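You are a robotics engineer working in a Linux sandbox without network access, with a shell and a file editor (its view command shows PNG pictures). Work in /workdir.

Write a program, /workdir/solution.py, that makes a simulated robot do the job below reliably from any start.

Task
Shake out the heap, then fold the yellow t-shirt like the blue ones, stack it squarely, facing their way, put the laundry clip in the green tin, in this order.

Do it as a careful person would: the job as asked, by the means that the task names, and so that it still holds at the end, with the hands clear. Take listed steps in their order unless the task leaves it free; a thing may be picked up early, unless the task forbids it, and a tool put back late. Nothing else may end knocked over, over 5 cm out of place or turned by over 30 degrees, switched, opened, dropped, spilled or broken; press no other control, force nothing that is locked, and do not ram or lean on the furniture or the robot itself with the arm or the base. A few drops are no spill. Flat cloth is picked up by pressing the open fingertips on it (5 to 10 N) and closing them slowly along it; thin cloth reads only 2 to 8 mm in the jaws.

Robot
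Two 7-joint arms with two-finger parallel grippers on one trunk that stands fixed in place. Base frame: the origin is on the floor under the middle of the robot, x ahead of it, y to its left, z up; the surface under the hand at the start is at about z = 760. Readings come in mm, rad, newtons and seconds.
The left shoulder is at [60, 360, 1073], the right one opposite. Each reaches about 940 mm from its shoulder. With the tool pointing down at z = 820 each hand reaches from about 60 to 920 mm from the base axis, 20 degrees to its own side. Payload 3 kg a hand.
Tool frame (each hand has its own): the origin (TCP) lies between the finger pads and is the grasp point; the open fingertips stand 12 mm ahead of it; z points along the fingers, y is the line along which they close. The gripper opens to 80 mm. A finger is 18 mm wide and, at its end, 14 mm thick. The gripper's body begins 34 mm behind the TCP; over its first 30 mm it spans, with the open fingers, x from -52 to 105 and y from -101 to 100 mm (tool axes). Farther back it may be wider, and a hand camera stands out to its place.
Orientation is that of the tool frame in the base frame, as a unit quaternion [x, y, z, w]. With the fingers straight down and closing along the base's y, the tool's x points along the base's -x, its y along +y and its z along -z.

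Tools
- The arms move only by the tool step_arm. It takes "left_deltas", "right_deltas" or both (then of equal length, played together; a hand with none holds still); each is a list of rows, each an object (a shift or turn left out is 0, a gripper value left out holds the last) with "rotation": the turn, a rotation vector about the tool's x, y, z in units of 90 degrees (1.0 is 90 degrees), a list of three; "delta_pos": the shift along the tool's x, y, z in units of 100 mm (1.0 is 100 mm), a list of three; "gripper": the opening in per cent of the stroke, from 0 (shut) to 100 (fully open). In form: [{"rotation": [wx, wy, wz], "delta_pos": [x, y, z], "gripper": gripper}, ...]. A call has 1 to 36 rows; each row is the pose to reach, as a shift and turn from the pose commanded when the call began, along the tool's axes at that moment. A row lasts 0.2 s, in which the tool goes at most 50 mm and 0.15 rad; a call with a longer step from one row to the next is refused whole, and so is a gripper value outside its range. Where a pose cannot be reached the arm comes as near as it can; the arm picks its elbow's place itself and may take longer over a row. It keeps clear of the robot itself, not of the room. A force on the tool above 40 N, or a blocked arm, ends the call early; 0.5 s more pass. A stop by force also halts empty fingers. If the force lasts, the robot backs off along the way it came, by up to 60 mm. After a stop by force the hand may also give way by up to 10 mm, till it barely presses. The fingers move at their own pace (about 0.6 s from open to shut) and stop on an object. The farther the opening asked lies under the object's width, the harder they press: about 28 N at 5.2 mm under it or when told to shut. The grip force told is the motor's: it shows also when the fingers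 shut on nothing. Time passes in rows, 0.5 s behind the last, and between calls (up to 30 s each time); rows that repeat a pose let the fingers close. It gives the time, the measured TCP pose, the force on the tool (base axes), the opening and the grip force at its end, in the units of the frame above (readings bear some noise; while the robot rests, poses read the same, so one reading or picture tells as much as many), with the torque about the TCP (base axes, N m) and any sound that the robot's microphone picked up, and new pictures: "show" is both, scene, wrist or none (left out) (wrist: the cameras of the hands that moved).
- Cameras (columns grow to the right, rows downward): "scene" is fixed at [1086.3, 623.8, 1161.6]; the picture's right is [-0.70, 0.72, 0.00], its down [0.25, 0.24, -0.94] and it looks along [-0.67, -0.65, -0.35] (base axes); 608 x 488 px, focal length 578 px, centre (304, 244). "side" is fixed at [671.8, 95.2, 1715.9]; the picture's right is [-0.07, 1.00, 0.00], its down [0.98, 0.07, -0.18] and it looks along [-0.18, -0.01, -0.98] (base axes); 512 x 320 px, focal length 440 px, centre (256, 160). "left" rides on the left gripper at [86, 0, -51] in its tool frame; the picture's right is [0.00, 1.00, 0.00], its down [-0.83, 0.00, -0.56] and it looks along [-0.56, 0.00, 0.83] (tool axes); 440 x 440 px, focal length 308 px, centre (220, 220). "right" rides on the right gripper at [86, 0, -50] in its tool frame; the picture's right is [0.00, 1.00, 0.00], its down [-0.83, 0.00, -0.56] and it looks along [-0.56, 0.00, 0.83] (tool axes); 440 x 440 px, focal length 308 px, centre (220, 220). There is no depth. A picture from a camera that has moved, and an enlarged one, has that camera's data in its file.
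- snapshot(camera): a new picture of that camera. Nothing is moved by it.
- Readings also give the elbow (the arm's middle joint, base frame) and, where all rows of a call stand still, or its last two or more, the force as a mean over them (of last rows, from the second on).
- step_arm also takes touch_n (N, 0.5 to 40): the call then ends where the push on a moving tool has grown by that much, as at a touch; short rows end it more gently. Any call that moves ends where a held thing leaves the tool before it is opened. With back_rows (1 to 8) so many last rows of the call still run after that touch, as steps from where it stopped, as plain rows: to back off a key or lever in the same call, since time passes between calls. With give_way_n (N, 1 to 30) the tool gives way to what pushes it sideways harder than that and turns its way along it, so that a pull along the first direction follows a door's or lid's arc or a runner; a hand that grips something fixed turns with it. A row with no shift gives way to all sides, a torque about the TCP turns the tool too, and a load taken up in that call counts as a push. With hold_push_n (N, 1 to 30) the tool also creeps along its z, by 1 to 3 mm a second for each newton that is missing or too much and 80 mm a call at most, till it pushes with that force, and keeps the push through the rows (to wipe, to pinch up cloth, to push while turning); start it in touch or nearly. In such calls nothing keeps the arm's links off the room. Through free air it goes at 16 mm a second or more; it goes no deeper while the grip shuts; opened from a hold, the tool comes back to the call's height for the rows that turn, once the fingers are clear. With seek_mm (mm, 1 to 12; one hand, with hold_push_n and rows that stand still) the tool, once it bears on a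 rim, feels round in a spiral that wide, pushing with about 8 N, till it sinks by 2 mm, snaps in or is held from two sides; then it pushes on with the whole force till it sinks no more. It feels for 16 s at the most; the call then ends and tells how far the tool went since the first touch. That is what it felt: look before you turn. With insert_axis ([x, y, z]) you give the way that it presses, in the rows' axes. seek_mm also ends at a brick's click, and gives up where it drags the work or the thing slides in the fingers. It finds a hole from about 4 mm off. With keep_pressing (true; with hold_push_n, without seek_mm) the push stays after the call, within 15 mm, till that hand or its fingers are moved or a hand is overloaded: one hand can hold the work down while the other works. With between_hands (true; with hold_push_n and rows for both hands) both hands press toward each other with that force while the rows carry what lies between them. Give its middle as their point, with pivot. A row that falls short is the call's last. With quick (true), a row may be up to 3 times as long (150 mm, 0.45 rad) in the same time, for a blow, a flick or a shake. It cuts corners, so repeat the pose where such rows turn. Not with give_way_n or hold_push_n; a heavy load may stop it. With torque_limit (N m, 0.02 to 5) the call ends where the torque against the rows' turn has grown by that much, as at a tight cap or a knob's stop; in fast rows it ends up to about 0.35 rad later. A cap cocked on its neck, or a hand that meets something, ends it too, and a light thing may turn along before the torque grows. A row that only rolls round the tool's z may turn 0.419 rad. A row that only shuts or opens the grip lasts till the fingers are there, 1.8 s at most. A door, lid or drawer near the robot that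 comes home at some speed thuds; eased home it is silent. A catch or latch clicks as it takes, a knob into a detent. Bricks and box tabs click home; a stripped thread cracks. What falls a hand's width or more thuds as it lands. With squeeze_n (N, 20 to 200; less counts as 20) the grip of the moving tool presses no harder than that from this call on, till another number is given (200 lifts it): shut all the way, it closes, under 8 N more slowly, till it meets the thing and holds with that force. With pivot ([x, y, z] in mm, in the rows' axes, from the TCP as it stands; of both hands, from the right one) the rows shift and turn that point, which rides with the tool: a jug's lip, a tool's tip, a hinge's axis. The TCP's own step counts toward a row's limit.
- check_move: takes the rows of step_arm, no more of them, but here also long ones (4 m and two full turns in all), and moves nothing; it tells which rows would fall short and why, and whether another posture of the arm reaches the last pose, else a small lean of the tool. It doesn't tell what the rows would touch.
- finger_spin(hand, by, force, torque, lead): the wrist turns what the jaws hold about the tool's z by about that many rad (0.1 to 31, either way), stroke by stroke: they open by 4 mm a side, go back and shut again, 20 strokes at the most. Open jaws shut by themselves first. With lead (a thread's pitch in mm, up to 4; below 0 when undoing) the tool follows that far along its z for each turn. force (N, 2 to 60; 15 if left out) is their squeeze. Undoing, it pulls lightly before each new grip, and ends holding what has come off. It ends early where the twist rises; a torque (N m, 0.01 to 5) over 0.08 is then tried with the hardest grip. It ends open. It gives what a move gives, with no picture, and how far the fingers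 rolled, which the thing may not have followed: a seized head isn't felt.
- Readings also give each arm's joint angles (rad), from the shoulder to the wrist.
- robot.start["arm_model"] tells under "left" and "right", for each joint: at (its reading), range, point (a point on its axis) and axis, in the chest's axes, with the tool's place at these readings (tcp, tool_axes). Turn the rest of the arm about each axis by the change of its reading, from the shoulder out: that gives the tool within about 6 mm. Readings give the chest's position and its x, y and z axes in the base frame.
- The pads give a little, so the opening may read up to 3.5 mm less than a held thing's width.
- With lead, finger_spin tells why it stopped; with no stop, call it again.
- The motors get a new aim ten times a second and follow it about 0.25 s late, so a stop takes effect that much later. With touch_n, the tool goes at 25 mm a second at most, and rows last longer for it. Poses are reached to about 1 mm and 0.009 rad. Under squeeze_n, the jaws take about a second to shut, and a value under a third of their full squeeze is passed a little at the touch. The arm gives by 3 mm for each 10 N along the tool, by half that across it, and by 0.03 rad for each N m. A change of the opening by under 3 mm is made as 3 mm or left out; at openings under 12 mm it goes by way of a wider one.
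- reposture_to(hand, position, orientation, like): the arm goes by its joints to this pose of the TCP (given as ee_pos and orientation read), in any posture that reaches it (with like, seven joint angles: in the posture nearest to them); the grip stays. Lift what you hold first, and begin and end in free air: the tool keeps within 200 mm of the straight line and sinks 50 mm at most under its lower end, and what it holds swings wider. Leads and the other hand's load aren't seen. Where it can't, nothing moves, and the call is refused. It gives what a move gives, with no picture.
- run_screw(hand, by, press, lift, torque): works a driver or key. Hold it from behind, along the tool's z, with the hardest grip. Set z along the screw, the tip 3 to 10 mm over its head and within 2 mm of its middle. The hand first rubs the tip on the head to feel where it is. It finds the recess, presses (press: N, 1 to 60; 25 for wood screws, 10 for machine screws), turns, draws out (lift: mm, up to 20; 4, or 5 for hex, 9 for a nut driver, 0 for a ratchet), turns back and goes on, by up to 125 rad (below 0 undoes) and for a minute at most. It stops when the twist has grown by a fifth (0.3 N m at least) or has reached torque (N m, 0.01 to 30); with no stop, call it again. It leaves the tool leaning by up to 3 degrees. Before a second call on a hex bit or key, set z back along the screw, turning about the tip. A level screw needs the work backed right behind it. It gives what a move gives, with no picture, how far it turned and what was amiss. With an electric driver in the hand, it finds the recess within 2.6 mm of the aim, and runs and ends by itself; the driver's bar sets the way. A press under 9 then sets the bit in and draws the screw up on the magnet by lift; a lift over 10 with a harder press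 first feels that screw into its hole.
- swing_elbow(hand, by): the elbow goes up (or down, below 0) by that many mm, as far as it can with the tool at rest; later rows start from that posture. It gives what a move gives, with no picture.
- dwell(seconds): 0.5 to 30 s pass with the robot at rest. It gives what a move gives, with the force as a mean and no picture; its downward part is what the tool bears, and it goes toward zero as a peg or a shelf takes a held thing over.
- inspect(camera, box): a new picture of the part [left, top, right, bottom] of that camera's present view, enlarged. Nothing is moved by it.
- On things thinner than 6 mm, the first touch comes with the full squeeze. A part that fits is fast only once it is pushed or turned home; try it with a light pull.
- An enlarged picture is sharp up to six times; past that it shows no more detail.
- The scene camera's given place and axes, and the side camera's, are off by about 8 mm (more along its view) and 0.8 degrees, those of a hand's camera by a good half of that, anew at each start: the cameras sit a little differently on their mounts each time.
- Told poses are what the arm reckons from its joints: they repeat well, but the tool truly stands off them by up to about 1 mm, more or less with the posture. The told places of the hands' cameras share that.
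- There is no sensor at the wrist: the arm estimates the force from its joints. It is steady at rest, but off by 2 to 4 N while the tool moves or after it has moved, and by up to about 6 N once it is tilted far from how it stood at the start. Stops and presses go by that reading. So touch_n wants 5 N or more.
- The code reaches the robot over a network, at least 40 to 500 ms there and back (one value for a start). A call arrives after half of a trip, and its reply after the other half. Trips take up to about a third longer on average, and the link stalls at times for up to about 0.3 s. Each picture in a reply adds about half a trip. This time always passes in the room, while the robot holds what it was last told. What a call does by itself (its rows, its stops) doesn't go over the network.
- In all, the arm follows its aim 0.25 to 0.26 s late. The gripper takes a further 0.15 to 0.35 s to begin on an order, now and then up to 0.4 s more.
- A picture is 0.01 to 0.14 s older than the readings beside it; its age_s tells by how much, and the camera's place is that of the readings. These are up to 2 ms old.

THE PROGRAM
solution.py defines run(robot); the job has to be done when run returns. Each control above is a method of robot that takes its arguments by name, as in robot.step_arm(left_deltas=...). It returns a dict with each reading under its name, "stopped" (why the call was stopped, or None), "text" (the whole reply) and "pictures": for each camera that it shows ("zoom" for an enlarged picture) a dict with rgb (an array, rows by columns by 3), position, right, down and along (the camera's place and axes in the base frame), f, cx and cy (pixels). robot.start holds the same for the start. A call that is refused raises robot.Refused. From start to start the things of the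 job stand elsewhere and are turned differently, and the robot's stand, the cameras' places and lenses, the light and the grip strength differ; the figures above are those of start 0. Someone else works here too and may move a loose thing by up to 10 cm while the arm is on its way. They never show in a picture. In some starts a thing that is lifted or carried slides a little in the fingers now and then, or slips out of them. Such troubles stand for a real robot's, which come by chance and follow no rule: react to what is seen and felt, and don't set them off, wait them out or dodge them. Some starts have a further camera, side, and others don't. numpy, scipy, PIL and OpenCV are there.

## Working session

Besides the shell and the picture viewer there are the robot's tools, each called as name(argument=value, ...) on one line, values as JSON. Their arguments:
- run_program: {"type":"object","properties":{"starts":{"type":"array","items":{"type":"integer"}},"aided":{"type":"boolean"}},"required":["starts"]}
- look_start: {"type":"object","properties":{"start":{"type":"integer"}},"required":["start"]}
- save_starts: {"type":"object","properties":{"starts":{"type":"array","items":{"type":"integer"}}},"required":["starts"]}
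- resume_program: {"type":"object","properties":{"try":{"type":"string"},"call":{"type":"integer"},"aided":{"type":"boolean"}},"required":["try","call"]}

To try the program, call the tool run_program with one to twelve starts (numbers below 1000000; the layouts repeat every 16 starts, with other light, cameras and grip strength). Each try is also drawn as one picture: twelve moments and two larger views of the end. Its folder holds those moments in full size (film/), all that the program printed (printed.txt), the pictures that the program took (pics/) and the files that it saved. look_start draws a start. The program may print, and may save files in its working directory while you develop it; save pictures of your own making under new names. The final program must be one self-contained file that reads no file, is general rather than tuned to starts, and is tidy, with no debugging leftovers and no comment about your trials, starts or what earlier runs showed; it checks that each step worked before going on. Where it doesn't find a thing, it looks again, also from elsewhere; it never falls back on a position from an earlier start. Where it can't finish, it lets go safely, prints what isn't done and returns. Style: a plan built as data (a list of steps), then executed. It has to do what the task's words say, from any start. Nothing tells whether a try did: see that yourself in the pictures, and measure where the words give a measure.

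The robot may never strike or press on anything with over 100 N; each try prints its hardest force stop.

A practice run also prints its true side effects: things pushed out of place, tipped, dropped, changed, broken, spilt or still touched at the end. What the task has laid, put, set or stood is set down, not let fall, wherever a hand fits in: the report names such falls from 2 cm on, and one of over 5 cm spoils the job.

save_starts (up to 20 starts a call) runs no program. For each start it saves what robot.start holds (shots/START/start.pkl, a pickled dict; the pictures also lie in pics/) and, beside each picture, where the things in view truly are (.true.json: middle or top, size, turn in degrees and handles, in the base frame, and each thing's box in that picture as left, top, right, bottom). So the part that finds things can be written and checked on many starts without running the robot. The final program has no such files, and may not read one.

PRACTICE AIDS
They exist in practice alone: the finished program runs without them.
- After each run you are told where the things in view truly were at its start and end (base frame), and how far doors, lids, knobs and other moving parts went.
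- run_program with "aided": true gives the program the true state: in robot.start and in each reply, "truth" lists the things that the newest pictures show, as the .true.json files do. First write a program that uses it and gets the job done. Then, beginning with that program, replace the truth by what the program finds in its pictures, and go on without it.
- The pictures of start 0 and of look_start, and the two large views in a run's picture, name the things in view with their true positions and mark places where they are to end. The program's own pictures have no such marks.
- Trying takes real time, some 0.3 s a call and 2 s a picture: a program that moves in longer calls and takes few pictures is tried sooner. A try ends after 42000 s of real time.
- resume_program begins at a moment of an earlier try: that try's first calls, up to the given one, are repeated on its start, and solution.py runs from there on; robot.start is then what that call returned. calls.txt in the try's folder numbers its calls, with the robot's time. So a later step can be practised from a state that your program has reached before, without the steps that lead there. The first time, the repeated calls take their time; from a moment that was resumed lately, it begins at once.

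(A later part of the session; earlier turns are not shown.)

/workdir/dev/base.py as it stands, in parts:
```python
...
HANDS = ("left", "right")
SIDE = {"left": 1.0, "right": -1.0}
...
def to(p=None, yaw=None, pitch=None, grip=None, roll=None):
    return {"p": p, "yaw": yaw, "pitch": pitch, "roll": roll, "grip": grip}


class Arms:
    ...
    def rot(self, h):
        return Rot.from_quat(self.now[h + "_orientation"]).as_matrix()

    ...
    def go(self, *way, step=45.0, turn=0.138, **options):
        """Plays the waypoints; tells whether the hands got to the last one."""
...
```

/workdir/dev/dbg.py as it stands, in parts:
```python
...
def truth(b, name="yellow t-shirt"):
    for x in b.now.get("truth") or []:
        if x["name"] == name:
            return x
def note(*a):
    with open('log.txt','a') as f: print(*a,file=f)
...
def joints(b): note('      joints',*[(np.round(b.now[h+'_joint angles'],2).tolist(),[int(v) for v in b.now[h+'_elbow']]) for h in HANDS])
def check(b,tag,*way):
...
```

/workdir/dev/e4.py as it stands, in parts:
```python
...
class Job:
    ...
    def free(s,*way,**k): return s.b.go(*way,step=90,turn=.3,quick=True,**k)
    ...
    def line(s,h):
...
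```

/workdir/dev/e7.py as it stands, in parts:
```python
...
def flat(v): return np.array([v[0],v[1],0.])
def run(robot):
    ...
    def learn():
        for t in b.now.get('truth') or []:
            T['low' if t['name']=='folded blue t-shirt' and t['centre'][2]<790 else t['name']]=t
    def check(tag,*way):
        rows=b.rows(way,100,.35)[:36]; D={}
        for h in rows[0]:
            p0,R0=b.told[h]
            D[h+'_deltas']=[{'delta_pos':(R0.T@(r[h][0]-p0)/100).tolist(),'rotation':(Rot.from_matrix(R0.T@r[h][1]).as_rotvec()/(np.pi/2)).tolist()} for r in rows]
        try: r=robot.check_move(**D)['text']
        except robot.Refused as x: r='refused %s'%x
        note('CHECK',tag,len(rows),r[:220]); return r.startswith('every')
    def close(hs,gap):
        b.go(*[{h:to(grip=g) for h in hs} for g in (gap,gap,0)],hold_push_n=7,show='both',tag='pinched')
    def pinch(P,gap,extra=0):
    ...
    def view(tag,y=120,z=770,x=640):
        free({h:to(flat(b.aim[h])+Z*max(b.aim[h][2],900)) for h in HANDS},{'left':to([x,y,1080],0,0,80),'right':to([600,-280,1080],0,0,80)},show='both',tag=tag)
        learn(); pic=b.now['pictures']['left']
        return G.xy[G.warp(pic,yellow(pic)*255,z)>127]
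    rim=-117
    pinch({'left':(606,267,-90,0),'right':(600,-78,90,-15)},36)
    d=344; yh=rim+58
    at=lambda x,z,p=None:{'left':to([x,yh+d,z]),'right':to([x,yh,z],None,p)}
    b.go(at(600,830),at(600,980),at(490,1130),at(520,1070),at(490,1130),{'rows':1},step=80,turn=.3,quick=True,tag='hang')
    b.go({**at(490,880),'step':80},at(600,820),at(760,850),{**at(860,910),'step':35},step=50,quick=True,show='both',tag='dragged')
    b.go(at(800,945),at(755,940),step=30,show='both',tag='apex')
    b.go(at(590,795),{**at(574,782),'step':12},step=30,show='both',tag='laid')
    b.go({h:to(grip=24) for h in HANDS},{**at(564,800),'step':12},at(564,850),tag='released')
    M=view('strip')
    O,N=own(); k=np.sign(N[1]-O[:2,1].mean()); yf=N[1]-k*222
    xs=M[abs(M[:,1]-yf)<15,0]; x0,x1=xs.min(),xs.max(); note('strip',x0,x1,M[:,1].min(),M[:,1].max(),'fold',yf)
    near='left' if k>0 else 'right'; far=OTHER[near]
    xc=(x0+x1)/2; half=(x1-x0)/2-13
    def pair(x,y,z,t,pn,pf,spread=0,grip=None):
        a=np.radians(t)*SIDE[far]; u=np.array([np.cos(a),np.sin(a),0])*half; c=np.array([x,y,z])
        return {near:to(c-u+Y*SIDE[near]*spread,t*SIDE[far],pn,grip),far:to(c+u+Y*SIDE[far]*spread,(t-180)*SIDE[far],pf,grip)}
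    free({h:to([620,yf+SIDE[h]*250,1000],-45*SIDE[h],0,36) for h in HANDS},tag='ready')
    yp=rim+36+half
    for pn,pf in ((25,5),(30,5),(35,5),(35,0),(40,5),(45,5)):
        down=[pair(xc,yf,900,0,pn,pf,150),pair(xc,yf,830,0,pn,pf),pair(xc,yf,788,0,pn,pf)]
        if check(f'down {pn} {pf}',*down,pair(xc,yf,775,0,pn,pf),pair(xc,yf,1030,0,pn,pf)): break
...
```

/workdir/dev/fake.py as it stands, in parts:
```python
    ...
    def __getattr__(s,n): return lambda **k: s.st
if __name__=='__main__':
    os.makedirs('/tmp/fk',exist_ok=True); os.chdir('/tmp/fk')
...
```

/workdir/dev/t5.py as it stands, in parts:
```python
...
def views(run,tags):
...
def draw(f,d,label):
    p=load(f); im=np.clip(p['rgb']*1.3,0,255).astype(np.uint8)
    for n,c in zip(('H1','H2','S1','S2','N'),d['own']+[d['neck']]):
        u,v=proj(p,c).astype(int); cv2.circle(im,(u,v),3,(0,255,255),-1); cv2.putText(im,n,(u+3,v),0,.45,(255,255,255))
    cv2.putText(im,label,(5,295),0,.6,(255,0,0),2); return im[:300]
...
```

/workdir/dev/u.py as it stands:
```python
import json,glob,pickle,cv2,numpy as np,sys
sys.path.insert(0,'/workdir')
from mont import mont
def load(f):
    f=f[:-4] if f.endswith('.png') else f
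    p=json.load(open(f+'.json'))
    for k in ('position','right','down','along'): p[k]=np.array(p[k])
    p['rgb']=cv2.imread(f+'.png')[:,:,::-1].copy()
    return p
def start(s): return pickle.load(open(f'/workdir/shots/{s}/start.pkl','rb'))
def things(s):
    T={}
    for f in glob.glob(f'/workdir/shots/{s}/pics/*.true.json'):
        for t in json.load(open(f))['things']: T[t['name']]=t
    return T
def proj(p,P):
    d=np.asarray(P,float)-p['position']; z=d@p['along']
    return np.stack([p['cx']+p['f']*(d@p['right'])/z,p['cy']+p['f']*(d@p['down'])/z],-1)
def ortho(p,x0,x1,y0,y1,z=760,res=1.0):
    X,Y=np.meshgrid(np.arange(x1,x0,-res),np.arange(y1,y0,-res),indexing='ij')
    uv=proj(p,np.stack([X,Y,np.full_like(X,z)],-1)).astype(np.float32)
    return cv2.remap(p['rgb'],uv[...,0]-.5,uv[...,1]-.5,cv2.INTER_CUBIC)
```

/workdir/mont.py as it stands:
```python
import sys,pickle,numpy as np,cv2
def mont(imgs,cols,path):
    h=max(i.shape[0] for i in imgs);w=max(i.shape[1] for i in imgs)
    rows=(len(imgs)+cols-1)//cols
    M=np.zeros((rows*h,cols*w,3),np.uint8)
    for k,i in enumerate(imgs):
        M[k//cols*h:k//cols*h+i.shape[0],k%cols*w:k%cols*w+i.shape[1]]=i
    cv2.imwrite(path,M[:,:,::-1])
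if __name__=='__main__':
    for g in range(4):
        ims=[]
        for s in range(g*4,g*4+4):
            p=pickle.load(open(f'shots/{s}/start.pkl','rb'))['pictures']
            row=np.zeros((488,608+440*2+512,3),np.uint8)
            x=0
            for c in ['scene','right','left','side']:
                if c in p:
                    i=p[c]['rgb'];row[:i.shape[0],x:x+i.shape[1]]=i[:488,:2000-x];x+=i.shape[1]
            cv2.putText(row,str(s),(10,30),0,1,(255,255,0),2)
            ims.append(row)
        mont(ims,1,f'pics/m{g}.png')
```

```bash
cd /workdir && python3 - <<'E'
s=open('dev/e7.py').read()
i=s.index("    def check(tag"); j=s.index("    def close(")
s=s[:i]+s[j:]
s=s.replace("def close(hs,gap):","def close(hs,gap,F=7):").replace("hold_push_n=7,show='both'","hold_push_n=F,show='none'")
i=s.index("    xc=(x0+x1)/2; half")
s=s[:i].replace("show='both',tag='dragged'","tag='dragged'").replace("show='both',tag='apex'","tag='apex'").replace("show='both',tag='laid'","tag='laid'")+'''
    xc=(x0+x1)/2; half=(x1-x0)/2-26
    def pair(x,y,z,t,pn,pf,skew=0,spread=0,tilt=(0,0),grip=None,half=half):
        a=np.radians(t)*SIDE[far]; u=np.array([np.cos(a),np.sin(a),0])*half; c=np.array([x,y,z]); tl=dict(zip(HANDS,tilt))
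        return {near:to(c-u+Y*SIDE[near]*spread,(t+skew)*SIDE[far],pn,grip,tl[near]*SIDE[near]),far:to(c+u+Y*SIDE[far]*spread,(t-180)*SIDE[far],pf,grip,tl[far]*SIDE[far])}
    free({h:to([620,yf+SIDE[h]*250,1000],-45*SIDE[h],0,60) for h in HANDS},tag='ready'); joints(b)
    yp=rim+122
    for pn,pf,sk in ((25,5,12),(30,5,12),(35,5,12),(35,5,20),(42,5,20),(50,5,20)):
        down=[pair(xc,yf,900,0,pn,pf,sk,150),pair(xc,yf,830,0,pn,pf,sk),pair(xc,yf,788,0,pn,pf,sk)]
        if check(b,f'down {pn} {pf} {sk}',*down,pair(xc,yf,775,0,pn,pf,sk),pair(xc-15,yf,1010,0,pn,pf,sk)): break
    down[2][near]['p']=down[2][near]['p']-X*5
    free(down[0],{**down[1],'step':45},{**down[2],'step':25},tag='over'); joints(b)
    close(HANDS,60,10)
    b.go(pair(xc,yf,800,0,pn,pf,sk),pair(xc-15,yf,1010,0,pn,pf,sk),step=35,show='both',tag='up'); joints(b)
    E={'left':25,'right':0}
    turn=[pair(xc-15,yf+(yp-yf)*k,1010,90*k,pn+(E[near]-pn)*k*k,pf+(E[far]-pf)*k,sk*(1-k)) for k in (.25,.5,.75,1)]
    check(b,'turn',*turn)
    b.go(*turn,step=30,show='both',tag='turned'); joints(b)
    S=lambda x,z,tilt=(0,0),g=None:pair(x,yp,z,90,E[near],E[far],0,0,tilt,g)
    way=[S(762,1005,(15,15)),S(760,972,(20,20)),S(562,800,(50,30)),{**S(532,776,(60,32)),'step':12}]
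    check(b,'lay',*way)
    b.go(*way[:2],{'rows':1},step=30,show='both',tag='touch')
    b.go(*way[2:],step=30,show='both',tag='packet laid'); joints(b)
    hold=b.aim['left'].copy(); back=-b.rot('left')[:,2]*55
    b.go({'left':to(grip=40)},{'left':to(hold[:3]+back),'step':15},show='both',tag='released')
    def look(tag,x,y):
        free({'left':to([x,y,1080],0,0,80,0)},show='both',tag=tag); learn()
    free({'left':to(hold[:3]+back+[0,80,120])})
    look('packet',640,yp+130); joints(b)
    look('pile',720,400)
    c=T['laundry clip']; tin=T['green tin']
    yaw=(c['yaw']+90+30)%180-90-30; p=flat(c['centre'])
    free({'left':to(p+Z*900,yaw,0,55)},{'left':to(p+Z*810),'step':45},{'left':to(p+Z*775),'step':18},tag='over clip')
    b.go({'left':to(grip=0)},tag='clip')
    q=flat(tin['centre'])+Y*150
    free({'left':to(p+Z*880),'step':45},{'left':to(q+Z*880,0)},{'left':to(q+Z*810),'step':45},{'left':to(q+Z*777),'step':15},tag='clip down')
    b.go({'left':to(grip=55)},{'left':to(q+Z*880)},tag='clip aside')
    def state(tag):
        learn(); note(tag,[(n[:11],[int(v) for v in T[n]['centre']],T[n]['yaw']) for n in ('folded blue t-shirt','low','flat wooden tray','green tin')])
    def slide(goal,gyaw,via,pitch):
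        t=T['flat wooden tray']; c=flat(t['centre']); yaw=t['yaw']+90
        e=lambda a:np.array([np.cos(np.radians(a)),np.sin(np.radians(a)),0])
        r=134+12*np.sin(np.radians(pitch)); p=c-e(yaw)*r
        free({'left':to(p+Z*900,yaw,pitch,80)},{'left':to(p+Z*825),'step':40},{'left':to(p+Z*790),'step':15},show='both',tag='over rim')
        b.go({'left':to(),'rows':3},hold_push_n=22,tag='pressed')
        z=b.aim['left'][2]
        b.go({'left':to(flat(via)-e(yaw)*r+Z*z)},{'left':to(flat(goal)-e(gyaw)*r+Z*z,gyaw)},step=18,hold_push_n=22,show='both',tag='slid'); state('slid')
        free({'left':to(b.aim['left'][:3]+Z*80-X*10),'step':30},{'left':to([max(640,goal[0]-70),goal[1],1080],0,0)},show='both',tag='look'); state('after')
    state('before'); home=dict(T['flat wooden tray']); hc=flat(home['centre'])
    goal=np.array([700,yp+238,0.])
    slide(goal,-4,[hc[0],hc[1]-130],4)
    free({'left':to(hold[:3]+back+[0,80,120],hold[3],hold[4],66,hold[5])},{'left':to(hold[:3]+back+[0,0,-5]),'step':45},{'left':to(hold[:3]+[-3,0,-6]),'step':20},show='both',tag='at edge')
    b.go({'left':to(hold[:3],grip=0)},{'left':to(grip=0)},show='wrist',tag='regripped'); joints(b)
    b.go(S(562,805,(50,30)),S(700,960,(35,25)),S(690,1060,(30,25)),step=30,show='both',tag='up')
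    t=T['folded blue t-shirt']; c=flat(t['centre']); a=t['yaw']+90; e=np.array([np.cos(np.radians(a)),np.sin(np.radians(a)),0]); top=806
    def P(s,z,tilt,g=None):
        q=c+e*s; n=np.array([-e[1],e[0],0])
        return {h:to(q+n*SIDE[h]*half+Z*z,a-90*SIDE[h],{'left':18,'right':8}[h],g,tilt*SIDE[h]) for h in HANDS}
    way=[P(0,1060,35),P(112,1050,55),P(112,top+212,55)]
    check(b,'pile',*way,P(-98,top+32,45))
    b.go(*way,{'rows':1},step=30,show='both',tag='touch')
    b.go(P(-75,top+50,45),{**P(-98,top+32,45),'step':12},step=25,show='both',tag='on pile')
    b.go(P(-98,top+32,45,22),{**P(-135,top+55,45),'step':12},P(-150,top+100,45),tag='released')
    free({h:to([560,c[1]+SIDE[h]*200,980],-45*SIDE[h],0,None,0) for h in HANDS})
    view('result',c[1],820); state('stacked')
    slide(hc,home['yaw']+90,[hc[0],hc[1]-130],15)
    note(truth(b))
'''
open('dev/e10.py','w').write(s)
E
./mk.sh base.py vis.py geo.py dbg.py e10.py && cd dev && python3 fake.py 4 | tail -2
```

```text
built
far 34 right [697. 297. 911.]
4 calls 39 time 93.69999999999999
```

resume_program(try="006_start4", call=38, aided=true)

```text
start 4: the program ran to its end; ended at 217 s after 44 calls; force stops 1, the hardest at 51 N; side effects: none; picture: runs/014_start4/film.png
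truly, at the start (base frame, mm): yellow t-shirt middle [703.0, 147.0, 793.0], its own corners (two of the hem, then the upper outer ends) [[765.0, 147.0, 762.0], [710.0, 140.0, 761.0], [671.0, 241.0, 761.0], [746.0, 75.0, 761.0]], the middle of its top edge [614.0, 167.0, 762.0], 20% lying open; laundry clip middle [599.0, 377.0, 768.0], turned 18.0 degrees; tee tin top [625.0, 527.0, 764.0], turned -99.0 degrees; green tin middle [625.0, 527.0, 775.0], turned -99.0 degrees; shallow wicker basket middle [681.0, -227.0, 790.0], turned -90.0 degrees
truly, at the end (base frame, mm): yellow t-shirt middle [846.0, 370.0, 827.0], its own corners (two of the hem, then the upper outer ends) [[903.0, 315.0, 811.0], [889.0, 345.0, 823.0], [910.0, 363.0, 808.0], [843.0, 411.0, 807.0]], the middle of its top edge [949.0, 325.0, 799.0], 23% lying open; laundry clip middle [625.0, 680.0, 768.0], turned 2.0 degrees; tee tin top [625.0, 527.0, 764.0], turned -99.0 degrees; folded blue t-shirt middle [836.0, 403.0, 795.0], turned -102.0 degrees; folded blue t-shirt middle [844.0, 390.0, 774.0], turned -104.0 degrees; shallow wicker basket middle [682.0, -230.0, 790.0], turned -90.0 degrees; flat wooden tray middle [842.0, 398.0, 764.0], turned -103.0 degrees; green tin middle [625.0, 527.0, 775.0], turned -99.0 degrees; walnut middle [898.0, -151.0, 783.0], turned -30.0 degrees
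truly, parts that move: nutcracker lever turns from -7 (shut) to 100 (open) degrees: 100 at the start, 100 to 100 on the way, 100 at the end
```

```bash
cd /workdir; cut -c1-230 runs/014_start4/log.txt | grep -v "own \[" | tail -n +8; ls runs/014_start4/pics/*_scene.png | xargs -n1 basename | tr '\n' ' '
```

```text
strip     t=120.2 real=410 L [641, 119, 1076] 79.9 [0, 1, 0] R [600, -280, 1075] 79.9 [1, 0, 0] 
strip 576.0 748.0 -82.0 352.0 fold 107.0
ready     t=122.8 real=419 L [621, 355, 996] 59.9 [0, 1, -1] R [620, -146, 994] 59.9 [2, 0, -3] 
      joints ([-0.06, 0.12, 0.08, 2.12, -0.02, 0.9, -0.77], [179, 361, 1377]) ([0.24, 0.24, 0.13, 1.97, -0.03, 0.95, -0.4], [206, -313, 1361])
CHECK down 25 5 12 14 left row 9, 12 meet the other arm; short by 9.0 mm and 0.0 rad) | right row 10, 11 meet the other arm; short by 25.0 mm and 0.017 rad)
CHECK down 30 5 12 14 every row is in reach
over      t=128.1 real=476 L [595, 107, 785] 59.9 [0, 0, -1] R [721, 105, 782] 59.9 [2, -2, -1] 
      joints ([0.63, 0.65, -0.06, 2.26, 0.52, -0.3, -0.16], [270, 213, 1275]) ([0.35, 1.31, 0.55, 0.83, -0.56, 1.01, -2.36], [350, -210, 1086])
pinched   t=134.2 real=685 L [603, 105, 779] 7.0 [-1, 2, 11] R [723, 106, 778] 6.5 [0, -2, 9] 
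up        t=136.6 real=761 L [586, 106, 1004] 6.8 [0, 1, -2] R [705, 108, 1002] 6.5 [1, 0, -3] 
      joints ([1.81, 0.23, -1.32, 2.39, 0.27, 0.2, 0.09], [116, 252, 1376]) ([0.32, 0.98, 0.62, 0.87, -0.47, 1.32, -2.37], [329, -220, 1192])
CHECK turn 8 every row is in reach
turned    t=140.8 real=852 L [647, 65, 1003] 6.5 [0, 1, 1] R [646, -55, 1003] 5.0 [1, 0, 0] 
      joints ([0.96, 0.4, -0.64, 1.84, 0.81, 0.97, -1.67], [207, 238, 1338]) ([0.11, 0.44, 0.43, 1.69, -0.21, 1.06, -0.97], [256, -302, 1327])
CHECK lay 10 left row 7, 8, 9, 10 joint 5 at its end (1 is at the shoulder); short by 7.0 mm and 0.035 rad
touch     t=143.7 real=915 L [759, 64, 965] 6.3 [0, 1, 0] R [759, -54, 965] 5.0 [0, 0, -2] 
packet laid FAIL t=147.2 real=1001 L [560, 65, 794] 6.1 [1, 1, 1] R [554, -56, 787] 4.9 [2, 1, -1] 
      ! left hand out of reach, approached as far as the arm can: row 10 (row 10: joint 5 at its end (1 is at the shoulder); short by 8.0 mm and 0.035 rad)
      joints ([1.77, 1.15, -1.06, 2.24, 2.85, 0.71, -3.12], [68, 47, 1165]) ([0.78, 0.59, -0.31, 2.11, -1.55, 0.1, 0.5], [249, -208, 1291])
released  t=149.3 real=1042 L [522, 88, 825] 40.1 [0, 1, -2] R [554, -55, 787] 4.9 [2, 1, -1] 
          t=150.7 real=1069 L [521, 169, 944] 40.1 [0, 1, -1] R [554, -56, 787] 4.9 [2, 0, -2] 
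packet    t=153.6 real=1125 L [639, 136, 1080] 79.9 [-1, 1, -1] R [553, -55, 787] 4.9 [1, 0, -1] 
      joints ([1.5, 0.87, -1.55, 1.71, 0.88, 1.46, -0.16], [158, 122, 1274]) ([0.79, 0.6, -0.32, 2.11, -1.58, 0.1, 0.54], [249, -207, 1291])
pile      t=156.1 real=1173 L [719, 400, 1079] 79.9 [0, 0, 0] R [553, -55, 787] 4.9 [2, 1, -1] 
over clip t=159.2 real=1232 L [598, 377, 774] 55.1 [0, 1, 0] R [554, -55, 787] 4.9 [2, -1, -1] 
clip      t=160.8 real=1259 L [598, 377, 774] 17.6 [0, 1, 0] R [554, -55, 787] 4.9 [2, -1, -1] 
clip down t=163.9 real=1316 L [624, 678, 776] 17.6 [0, 0, 0] R [554, -56, 787] 4.9 [2, 0, -1] 
clip aside t=165.8 real=1348 L [624, 677, 879] 54.7 [0, 1, -1] R [554, -55, 787] 4.9 [2, 1, 0] 
before [('folded blue', [822, 439, 795], -88.0), ('low', [833, 431, 774], -91.0), ('flat wooden', [829, 436, 764], -90.0), ('green tin', [625, 527, 775], -99.0)]
over rim  t=168.2 real=1392 L [694, 437, 790] 79.7 [-1, 1, 1] R [553, -55, 787] 4.9 [1, 1, -1] 
pressed   t=169.8 real=1423 L [696, 437, 781] 79.6 [-4, 0, 18] R [553, -56, 787] 4.9 [2, 1, -1] 
slid      t=173.8 real=1504 L [568, 253, 781] 79.7 [0, 2, 25] R [553, -56, 787] 4.9 [2, -2, 0] 
slid [('folded blue', [700, 266, 795], -87.0), ('low', [712, 260, 774], -90.0), ('flat wooden', [707, 263, 764], -88.0), ('green tin', [625, 527, 775], -99.0)]
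look      t=175.9 real=1545 L [640, 245, 1068] 79.7 [1, 1, -1] R [553, -56, 787] 4.9 [1, -3, -1] 
after [('folded blue', [699, 266, 795], -87.0), ('low', [711, 260, 774], -90.0), ('flat wooden', [705, 263, 764], -88.0), ('green tin', [625, 527, 775], -99.0)]
at edge   t=180.9 real=1623 L [555, 64, 780] 65.7 [0, 1, -1] R [553, -56, 787] 4.9 [0, -3, -1] 
regripped FAIL t=182.6 real=1659 L [544, 63, 776] 21.8 [1, 1, 4] R [553, -56, 787] 4.9 [0, -3, -1] stopped in row 2 (left hand): the force on the tool passed its limit at 51 N (the readings are from after the stop); the commanded 
      joints ([2.0, 1.54, -1.13, 2.3, 2.85, 0.84, -2.67], [-5, 41, 1048]) ([0.78, 0.6, -0.32, 2.11, -1.58, 0.1, 0.55], [249, -207, 1291])
up        t=186.2 real=1734 L [691, 64, 1056] 22.9 [0, 1, 0] R [688, -56, 1061] 4.9 [2, 0, -3] 
CHECK pile 15 right row 7, 8, 9, 10, 11 the arm is stretched; short by 8.0 mm and 0.175 rad)
touch FAIL t=192.8 real=1859 L [798, 329, 1047] 22.9 [-1, 1, 1] R [798, 210, 1054] 4.3 [0, 1, -1] 
      ! right hand out of reach, approached as far as the arm can: row 17 (row 17: the arm is stretched; short by 2.0 mm and 0.087 rad)
on pile   t=197.3 real=1951 L [600, 321, 837] 22.9 [2, 0, 0] R [604, 201, 838] 4.1 [1, 1, -2] 
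released  t=200.4 real=2007 L [547, 318, 905] 22.9 [0, 1, 0] R [552, 197, 906] 22.1 [2, 2, -2] 
          t=202.5 real=2012 L [561, 466, 979] 22.9 [1, 2, 1] R [560, 65, 980] 22.1 [0, 1, -1] 
result    t=205.3 real=2019 L [641, 268, 1080] 79.9 [-1, 1, 0] R [600, -281, 1079] 79.6 [1, 0, -2] 
stacked [('folded blue', [699, 266, 795], -87.0), ('low', [711, 260, 774], -90.0), ('flat wooden', [705, 263, 764], -88.0), ('green tin', [625, 527, 775], -99.0)]
over rim  t=208.8 real=2030 L [569, 258, 789] 79.9 [1, 0, 0] R [600, -281, 1079] 79.6 [0, 0, -1] 
pressed   t=210.3 real=2048 L [572, 258, 782] 79.9 [-9, 0, 19] R [600, -281, 1079] 79.6 [0, 1, -1] 
slid      t=214.3 real=2125 L [696, 434, 779] 79.9 [0, -2, 21] R [600, -281, 1079] 79.6 [0, 0, -1] 
slid [('folded blue', [836, 403, 795], -102.0), ('low', [844, 390, 774], -104.0), ('flat wooden', [842, 398, 764], -103.0), ('green tin', [625, 527, 775], -99.0)]
look FAIL t=216.7 real=2149 L [762, 427, 1069] 79.9 [-1, 1, -2] R [601, -280, 1079] 79.6 [1, 0, 0] 
after [('folded blue', [836, 403, 795], -102.0), ('low', [844, 390, 774], -104.0), ('flat wooden', [842, 398, 764], -103.0), ('green tin', [625, 527, 775], -99.0)]
{'name': 'yellow t-shirt', 'centre': [846.0, 370.0, 827.0], 'corners': [[874.0, 472.0, 813.0], [726.0, 378.0, 829.0], [901.0, 271.0, 801.0], [984.0, 360.0, 825.0]], 'top_z': 867.0, 'own_corners': [[903.0, 315.0, 811.0], [889.0, 34
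066_scene.png 073_scene.png 075_scene.png 077_scene.png 078_scene.png 079_scene.png 081_scene.png 082_scene.png 088_scene.png 090_scene.png 091_scene.png 092_scene.png 094_scene.png 096_scene.png 097_scene.png 100_scene.png 101_scene.png 103_scene.png 104_scene.png 
```

```bash
cd /workdir && python3 - <<'E'
import cv2,numpy as np
P='runs/014_start4/pics/'
def c(f,box=None,s=1):
    i=cv2.imread(P+f+'.png')
    if box: i=i[box[1]:box[3],box[0]:box[2]]
    i=cv2.resize(i,(440,440),interpolation=cv2.INTER_CUBIC); i=np.clip(i*1.35,0,255).astype(np.uint8); cv2.putText(i,f,(3,14),0,.5,(0,255,255)); return i
A=[c('073_scene',(150,190,430,470)),c('075_scene',(100,208,380,488)),c('077_scene',(170,208,450,488)),c('081_left',(0,0,260,260))]
B=[c('078_scene',(60,150,400,488)),c('091_left',(0,0,440,440)),c('092_scene',(60,150,400,488)),c('092_left')]
cv2.imwrite('pics/a.png',np.vstack([np.hstack(A),np.hstack(B)]))
E
grep -A1 -E "^(strip|up|turned|packet) " runs/014_start4/log.txt | grep own
```

```text
      own [[564, -57, 762], [694, -86, 762], [596, 244, 761], [721, 247, 771]] neck [648, 329, 762] open 0.5 top 788.0
      own [[568, 103, 828], [687, 97, 817], [638, 73, 814], [664, 111, 842]] neck [616, 123, 781] open 0.11 top 1014.0
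      own [[641, 87, 823], [642, -41, 816], [621, 9, 809], [659, -17, 840]] neck [673, 37, 782] open 0.11 top 1014.0
      own [[716, 92, 770], [710, -53, 770], [733, 5, 761], [714, -18, 777]] neck [770, 29, 762] open 0.3 top 800.0
      own [[715, 92, 770], [710, -53, 770], [733, 5, 761], [714, -18, 777]] neck [770, 29, 762] open 0.3 top 799.0
      own [[671, -79, 816], [712, -52, 877], [711, -20, 864], [636, 55, 770]] neck [778, -42, 840] open 0.13 top 1068.0
```

View /workdir/pics/a.png

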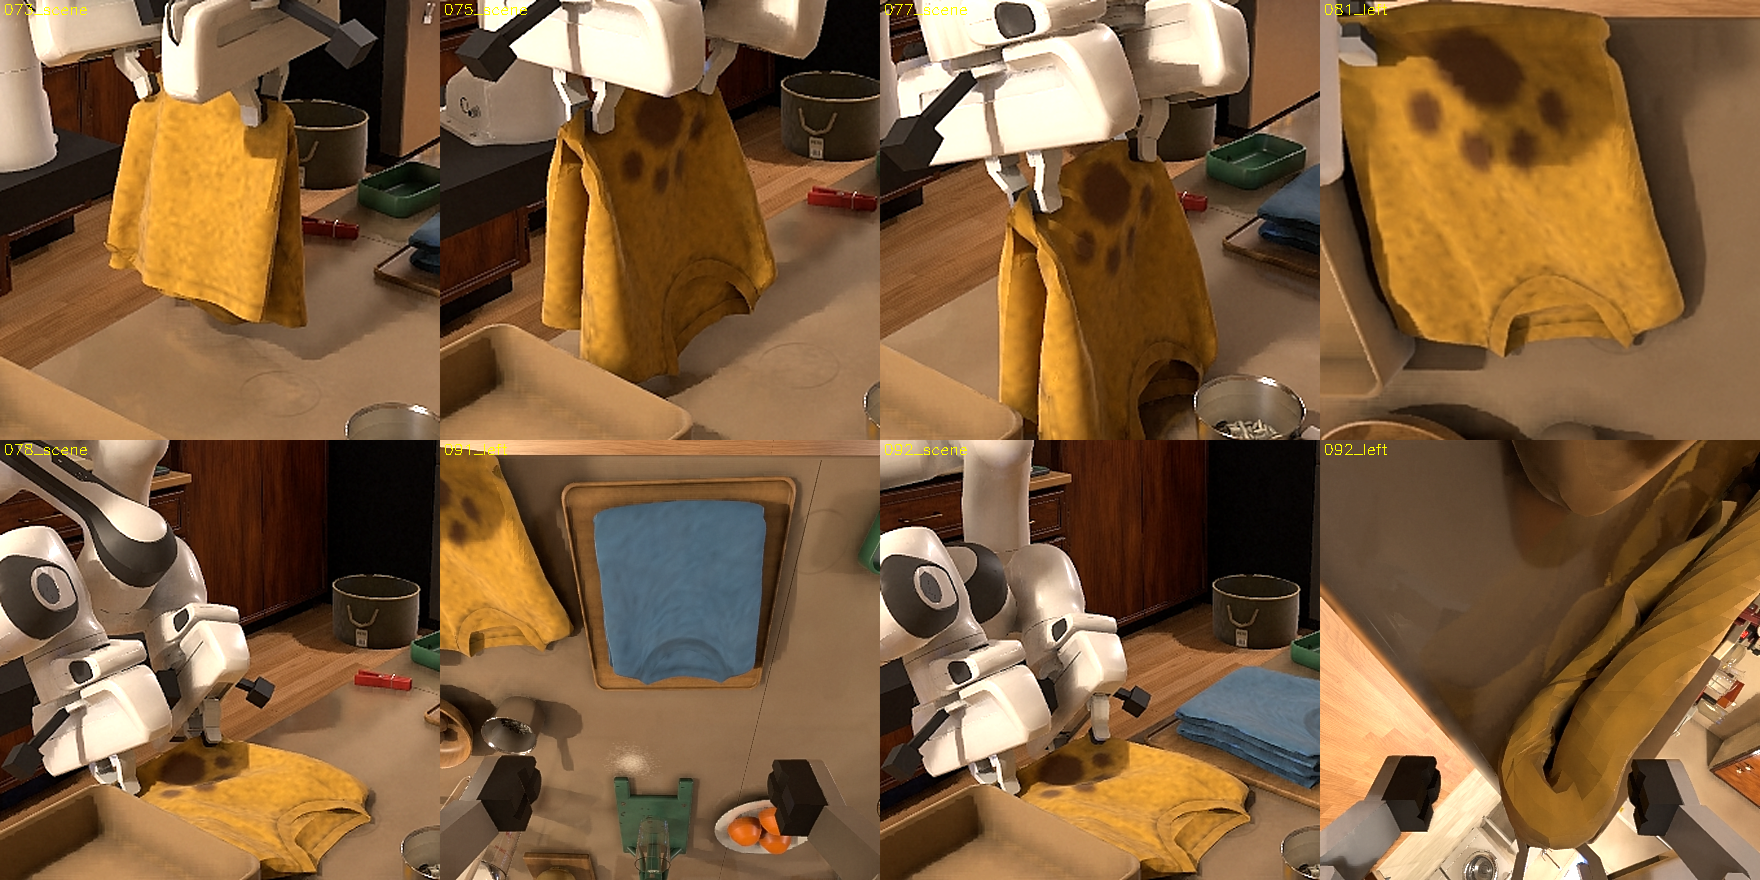

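```bash
cd /workdir/dev && cat > t6.py <<'E'
from u import *
def grid(f,x0,x1,y0,y1,z,res=.75):
    p=load(f); im=np.clip(ortho(p,x0,x1,y0,y1,z,res)*1.3,0,255).astype(np.uint8)
    for x in range(int(np.ceil(x0/50)*50),x1,50):
        r=int((x1-x)/res); cv2.line(im,(0,r),(im.shape[1],r),(255,255,255),1) if x%100==0 else None; cv2.putText(im,str(x),(0,r),0,.4,(0,255,255))
    for y in range(int(np.ceil(y0/50)*50),y1,50):
        c=int((y1-y)/res); cv2.line(im,(c,0),(c,im.shape[0]),(255,255,255),1) if y%100==0 else None; cv2.putText(im,str(y),(c,12),0,.4,(0,255,255))
    return im
if __name__=='__main__':
    R='/workdir/runs/014_start4/pics/'
    a=grid(R+'081_left',500,850,-150,200,775); b=grid(R+'066_left',500,850,-150,400,765); c=grid(R+'091_left',500,850,130,400,806)
    cv2.imwrite('/workdir/pics/a.png',np.hstack([a,b,c])[:,:,::-1])
E
python3 t6.py
```

```text
(no output)
```

View /workdir/pics/a.png

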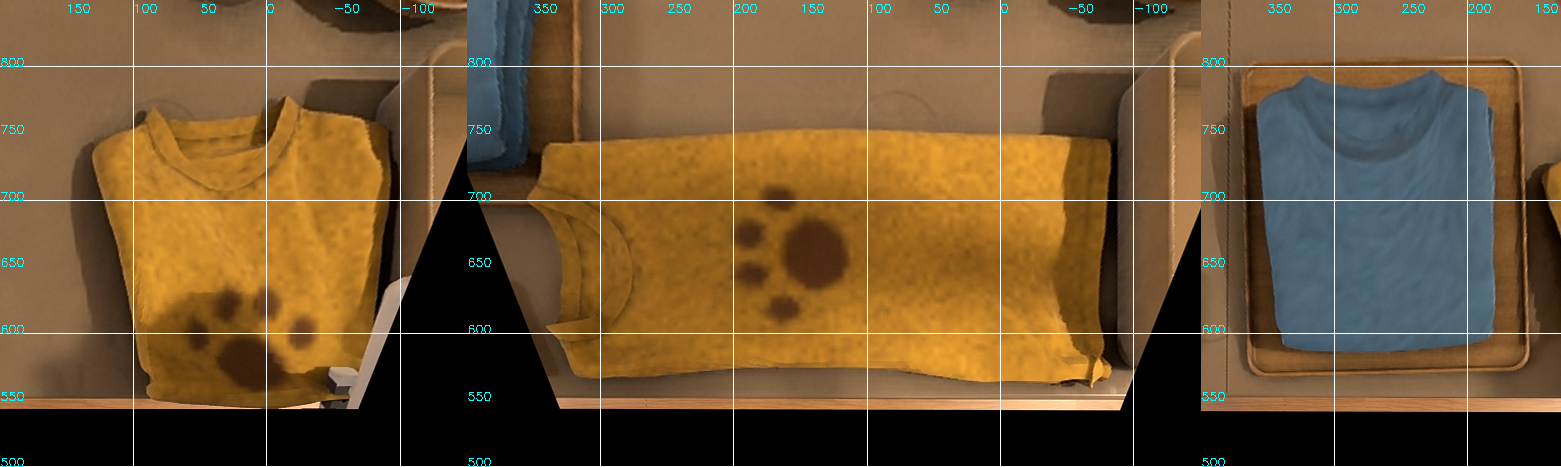

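```bash
cd /workdir/dev && cat t3.py | head -30; for s in 0 1 2 3 4 5 6 7 8 9 10 11; do echo -n "$s: "; grep -E "^(LOST|span|faceup|hem width|gap)|FAIL" ../runs/006_start$s/log.txt | sed -e 's/ t=.*//; s/\[.*//; s/\(\.[0-9]\)[0-9]*/\1/g' | tr '\n' ';' | cut -c1-330; echo; done; sed -n 1,200p e3.py | grep -n "def \|tag=" | cut -c1-170 | head -40
```

```text
from u import *
import re,ast
def parse(run):
    L=open(run+'/log.txt').read().split('\n'); out=[]
    for i,l in enumerate(L):
        m=re.match(r'(\S.*?)\s+t=([\d.]+)',l)
        if m:
            d={'tag':m.group(1),'t':float(m.group(2))}
            d['L']=ast.literal_eval(re.search(r'L (\[.*?\])',l).group(1)); d['R']=ast.literal_eval(re.search(r'R (\[.*?\])',l).group(1))
            if 'own' in L[i+1]:
                d['own']=ast.literal_eval(re.search(r'own (\[\[.*?\]\])',L[i+1]).group(1)); d['neck']=ast.literal_eval(re.search(r'neck (\[.*?\])',L[i+1]).group(1))
            out.append(d)
    return out
if __name__=='__main__':
  for name,tag,idx in (('a','line',0),('b','look',1)):
    ims=[]
    for s in (0,1,2,3,5,8,9,10,12):
        run=f'/workdir/runs/005_start{s}'; P=parse(run)
        d=[p for p in P if p['tag']==tag][idx]
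        best=None
        for f in glob.glob(run+'/pics/*t.json'):
            p=json.load(open(f)); h='L' if 'left' in f else 'R'
            if d[h][2]<1000: continue
            e=np.linalg.norm(np.array(p['position'])-d[h]-np.array([0,86 if h=='L' else -86,51]))
            if best is None or e<best[0]: best=(e,f)
        p=load(best[1][:-5]); im=np.clip(p['rgb']*1.3,0,255).astype(np.uint8)
        for n,c in zip(('H1','H2','S1','S2','N'),d['own']+[d['neck']]):
            u,v=proj(p,c).astype(int); cv2.circle(im,(u,v),3,(0,255,255),-1); cv2.putText(im,n,(u+3,v),0,.45,(255,255,255))
        cv2.putText(im,str(s),(5,20),0,.7,(255,0,0),2); ims.append(im[:380])
    mont(ims,5,f'/workdir/pics/{name}.png')
0: gap -328.0 60.0 ;LOST right is empty;lifted FAIL;LOST right is empty;pinched FAIL;span 467.7;span 360.6;faceup True collar left;LOST not flat;

1: gap -126.0 282.0 ;span 361.8;span 354.7;faceup True collar left;LOST not flat;over FAIL;LOST blocked;span 155.8;over FAIL;LOST blocked;

2: gap -146.0 282.0 ;span 465.0;over FAIL;LOST blocked;span 217.2;over FAIL;LOST blocked; FAIL    ;

3: gap -134.0 290.0 ;span 433.3;over FAIL;LOST blocked;span 417.4;span 286.2;faceup True collar left;hem width 231.4 length 363.5;LOST left is empty;

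4: gap -94.0 338.0 ;span 434.1;span 304.7;faceup False collar left;faceup True collar left;hem width 272.5 length 393.6;hem width 177.9 length 417.0;hem width 121.3 length 413.3;

5: gap -158.0 278.0 ;span 377.2;span 399.5;over FAIL;LOST blocked; FAIL    ;over FAIL;LOST blocked;span 394.4;span 233.9;hang FAIL;LOST blocked; FAIL    ; FAIL    ; FAIL    ;

6: gap -354.0 64.0 ;span 423.9;span 294.3;faceup True collar right;LOST not flat;span 368.2;hang FAIL;LOST blocked;

7: gap -144.0 282.0 ;span 434.1;over FAIL;LOST blocked;span 440.4;span 293.1;faceup True collar left;hem width 294.2 length 402.5;over FAIL;LOST blocked;

8: gap -210.0 176.0 ;span 425.1;span 352.0;faceup False collar left;pinched FAIL;faceup False collar left;LOST not flat;span 476.5;span 311.3;faceup False collar left;over FAIL;LOST blocked;

9: gap -326.0 116.0 ;span 353.7;span 431.9;span 320.7;faceup False collar right;faceup True collar right;hem width 263.0 length 391.6;hem width 222.6 length 387.9;hem width 140.0 length 383.7;

10: gap -98.0 278.0 ;span 399.0;span 298.8;faceup True collar left;hem width 256.6 length 308.9;LOST right is empty;span 451.4;span 258.4;faceup False collar left;faceup True collar left;LOST not flat;

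11: gap -248.0 212.0 ;span 436.2;span 324.1;faceup False collar left;hang FAIL;LOST blocked;span 472.8;span 350.4;faceup False collar left;faceup True collar left;hem width 229.9 length 294.0;over FAIL;LOST blocked;

2:def body_low(p,R):
5:def ground(P,y0):
12:def choose(b,h,p,close,y0):
23:def pinch(b,h,e,u,y0,var,gap=50,inset=22):
26:    b.go({h:to([p[0],p[1],TABLE+90],yaw,pitch,gap)},{h:to([p[0],p[1],TABLE+24]),'step':35},tag='above')
28:    b.go(*[{h:to(grip=g)} for g in seq],hold_push_n=7,show='wrist',tag='pinched')
29:def shake(b,hs,amp=(0,0,-70),n=2):
31:    b.go(*[{h:to(P[h]+np.array(amp)*k) for h in hs} for k in [1,0]*n+[0]],step=140,turn=.43,quick=True,tag='shaken')
32:def tip(pic,d):
39:def line(b,h,y0):
42:    b.go({h:to([P[0],P[1],P[2]+120]),o:to([620,y0-s*400,1080],-yw,0,80)},{h:to([620,y0-s*60,1290],yw,0)},tag='lifted')
44:    b.go({h:to([630,y0-s*150,1230])},{h:to([630,y0-s*150,1150])},{h:to([630,y0-s*50,1060])},{h:to([630,y0+s*190,930]),o:to([640,y0-s*150,1040])},show='both',tag='line'
45:def spread(b,y0,z=1150):
48:    b.go({h:to(b.aim[h][:3]+[0,0,90]) for h in HANDS},{h:to([600,y0-30+SIDE[h]*d/2,z],-90*SIDE[h],0) for h in HANDS},tag='up')
49:    b.go({h:to([600,y0-30+SIDE[h]*250,z]) for h in HANDS},step=5,touch_n=5,tag='taut')
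52:    b.go({h:to([600,y0-30+SIDE[h]*d/2,z]) for h in HANDS},tag='eased')
55:def run(robot):
60:    b.go({'right':to([c[0],y0-90,1100],90,0),'left':to([620,y0+400,1080],-90,0)},show='wrist',tag='look')
73:    b.go({h:to([540,Y(h),1090]) for h in HANDS},show='both',tag='diag')
74:    b.go({h:to([560,Y(h),1020]) for h in HANDS},{h:to([700,Y(h),900]) for h in HANDS},{h:to([800,Y(h),870]) for h in HANDS},show='both',tag='laid')
75:    b.go({'right':to(grip=80)},{'right':to([760,Y('right')-20,960])},{'right':to([650,y0-130,1100])},show='both',tag='look')
79:    b.go({h:to([480,Y(h),1130]) for h in HANDS},show='both',tag='flat hang')
80:    b.go({h:to([480,Y(h),900]) for h in HANDS},{h:to([620,Y(h),850]) for h in HANDS},{h:to([860,Y(h),830]) for h in HANDS},show='both',tag='laid')
81:    b.go({h:to(grip=60) for h in HANDS},{h:to(b.aim[h][:3]+[0,0,100]) for h in HANDS},{'right':to([720,y0-230,1180]),'left':to([720,y0+200,1180])},show='both',tag='end
```

```bash
cd /workdir/dev && python3 - <<'E'
from t5 import *
ims=[]
for s in (0,1,2,3,4,5,8,9):
    V=views(f'/workdir/runs/006_start{s}',['look','view','flat'])
    for f,d in V[2:8]: ims.append(cv2.resize(draw(f,d,f'{s} {d["tag"]} {d["t"]:.0f}'),None,fx=.68,fy=.68,interpolation=cv2.INTER_AREA))
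    while len(ims)%6: ims.append(np.zeros_like(ims[0]))
M=np.vstack([np.hstack(ims[i:i+6]) for i in range(0,len(ims),6)])
cv2.imwrite('/workdir/pics/a.png',M[:,:,::-1]); print(M.shape)
E
```

```text
(1632, 1794, 3)
```

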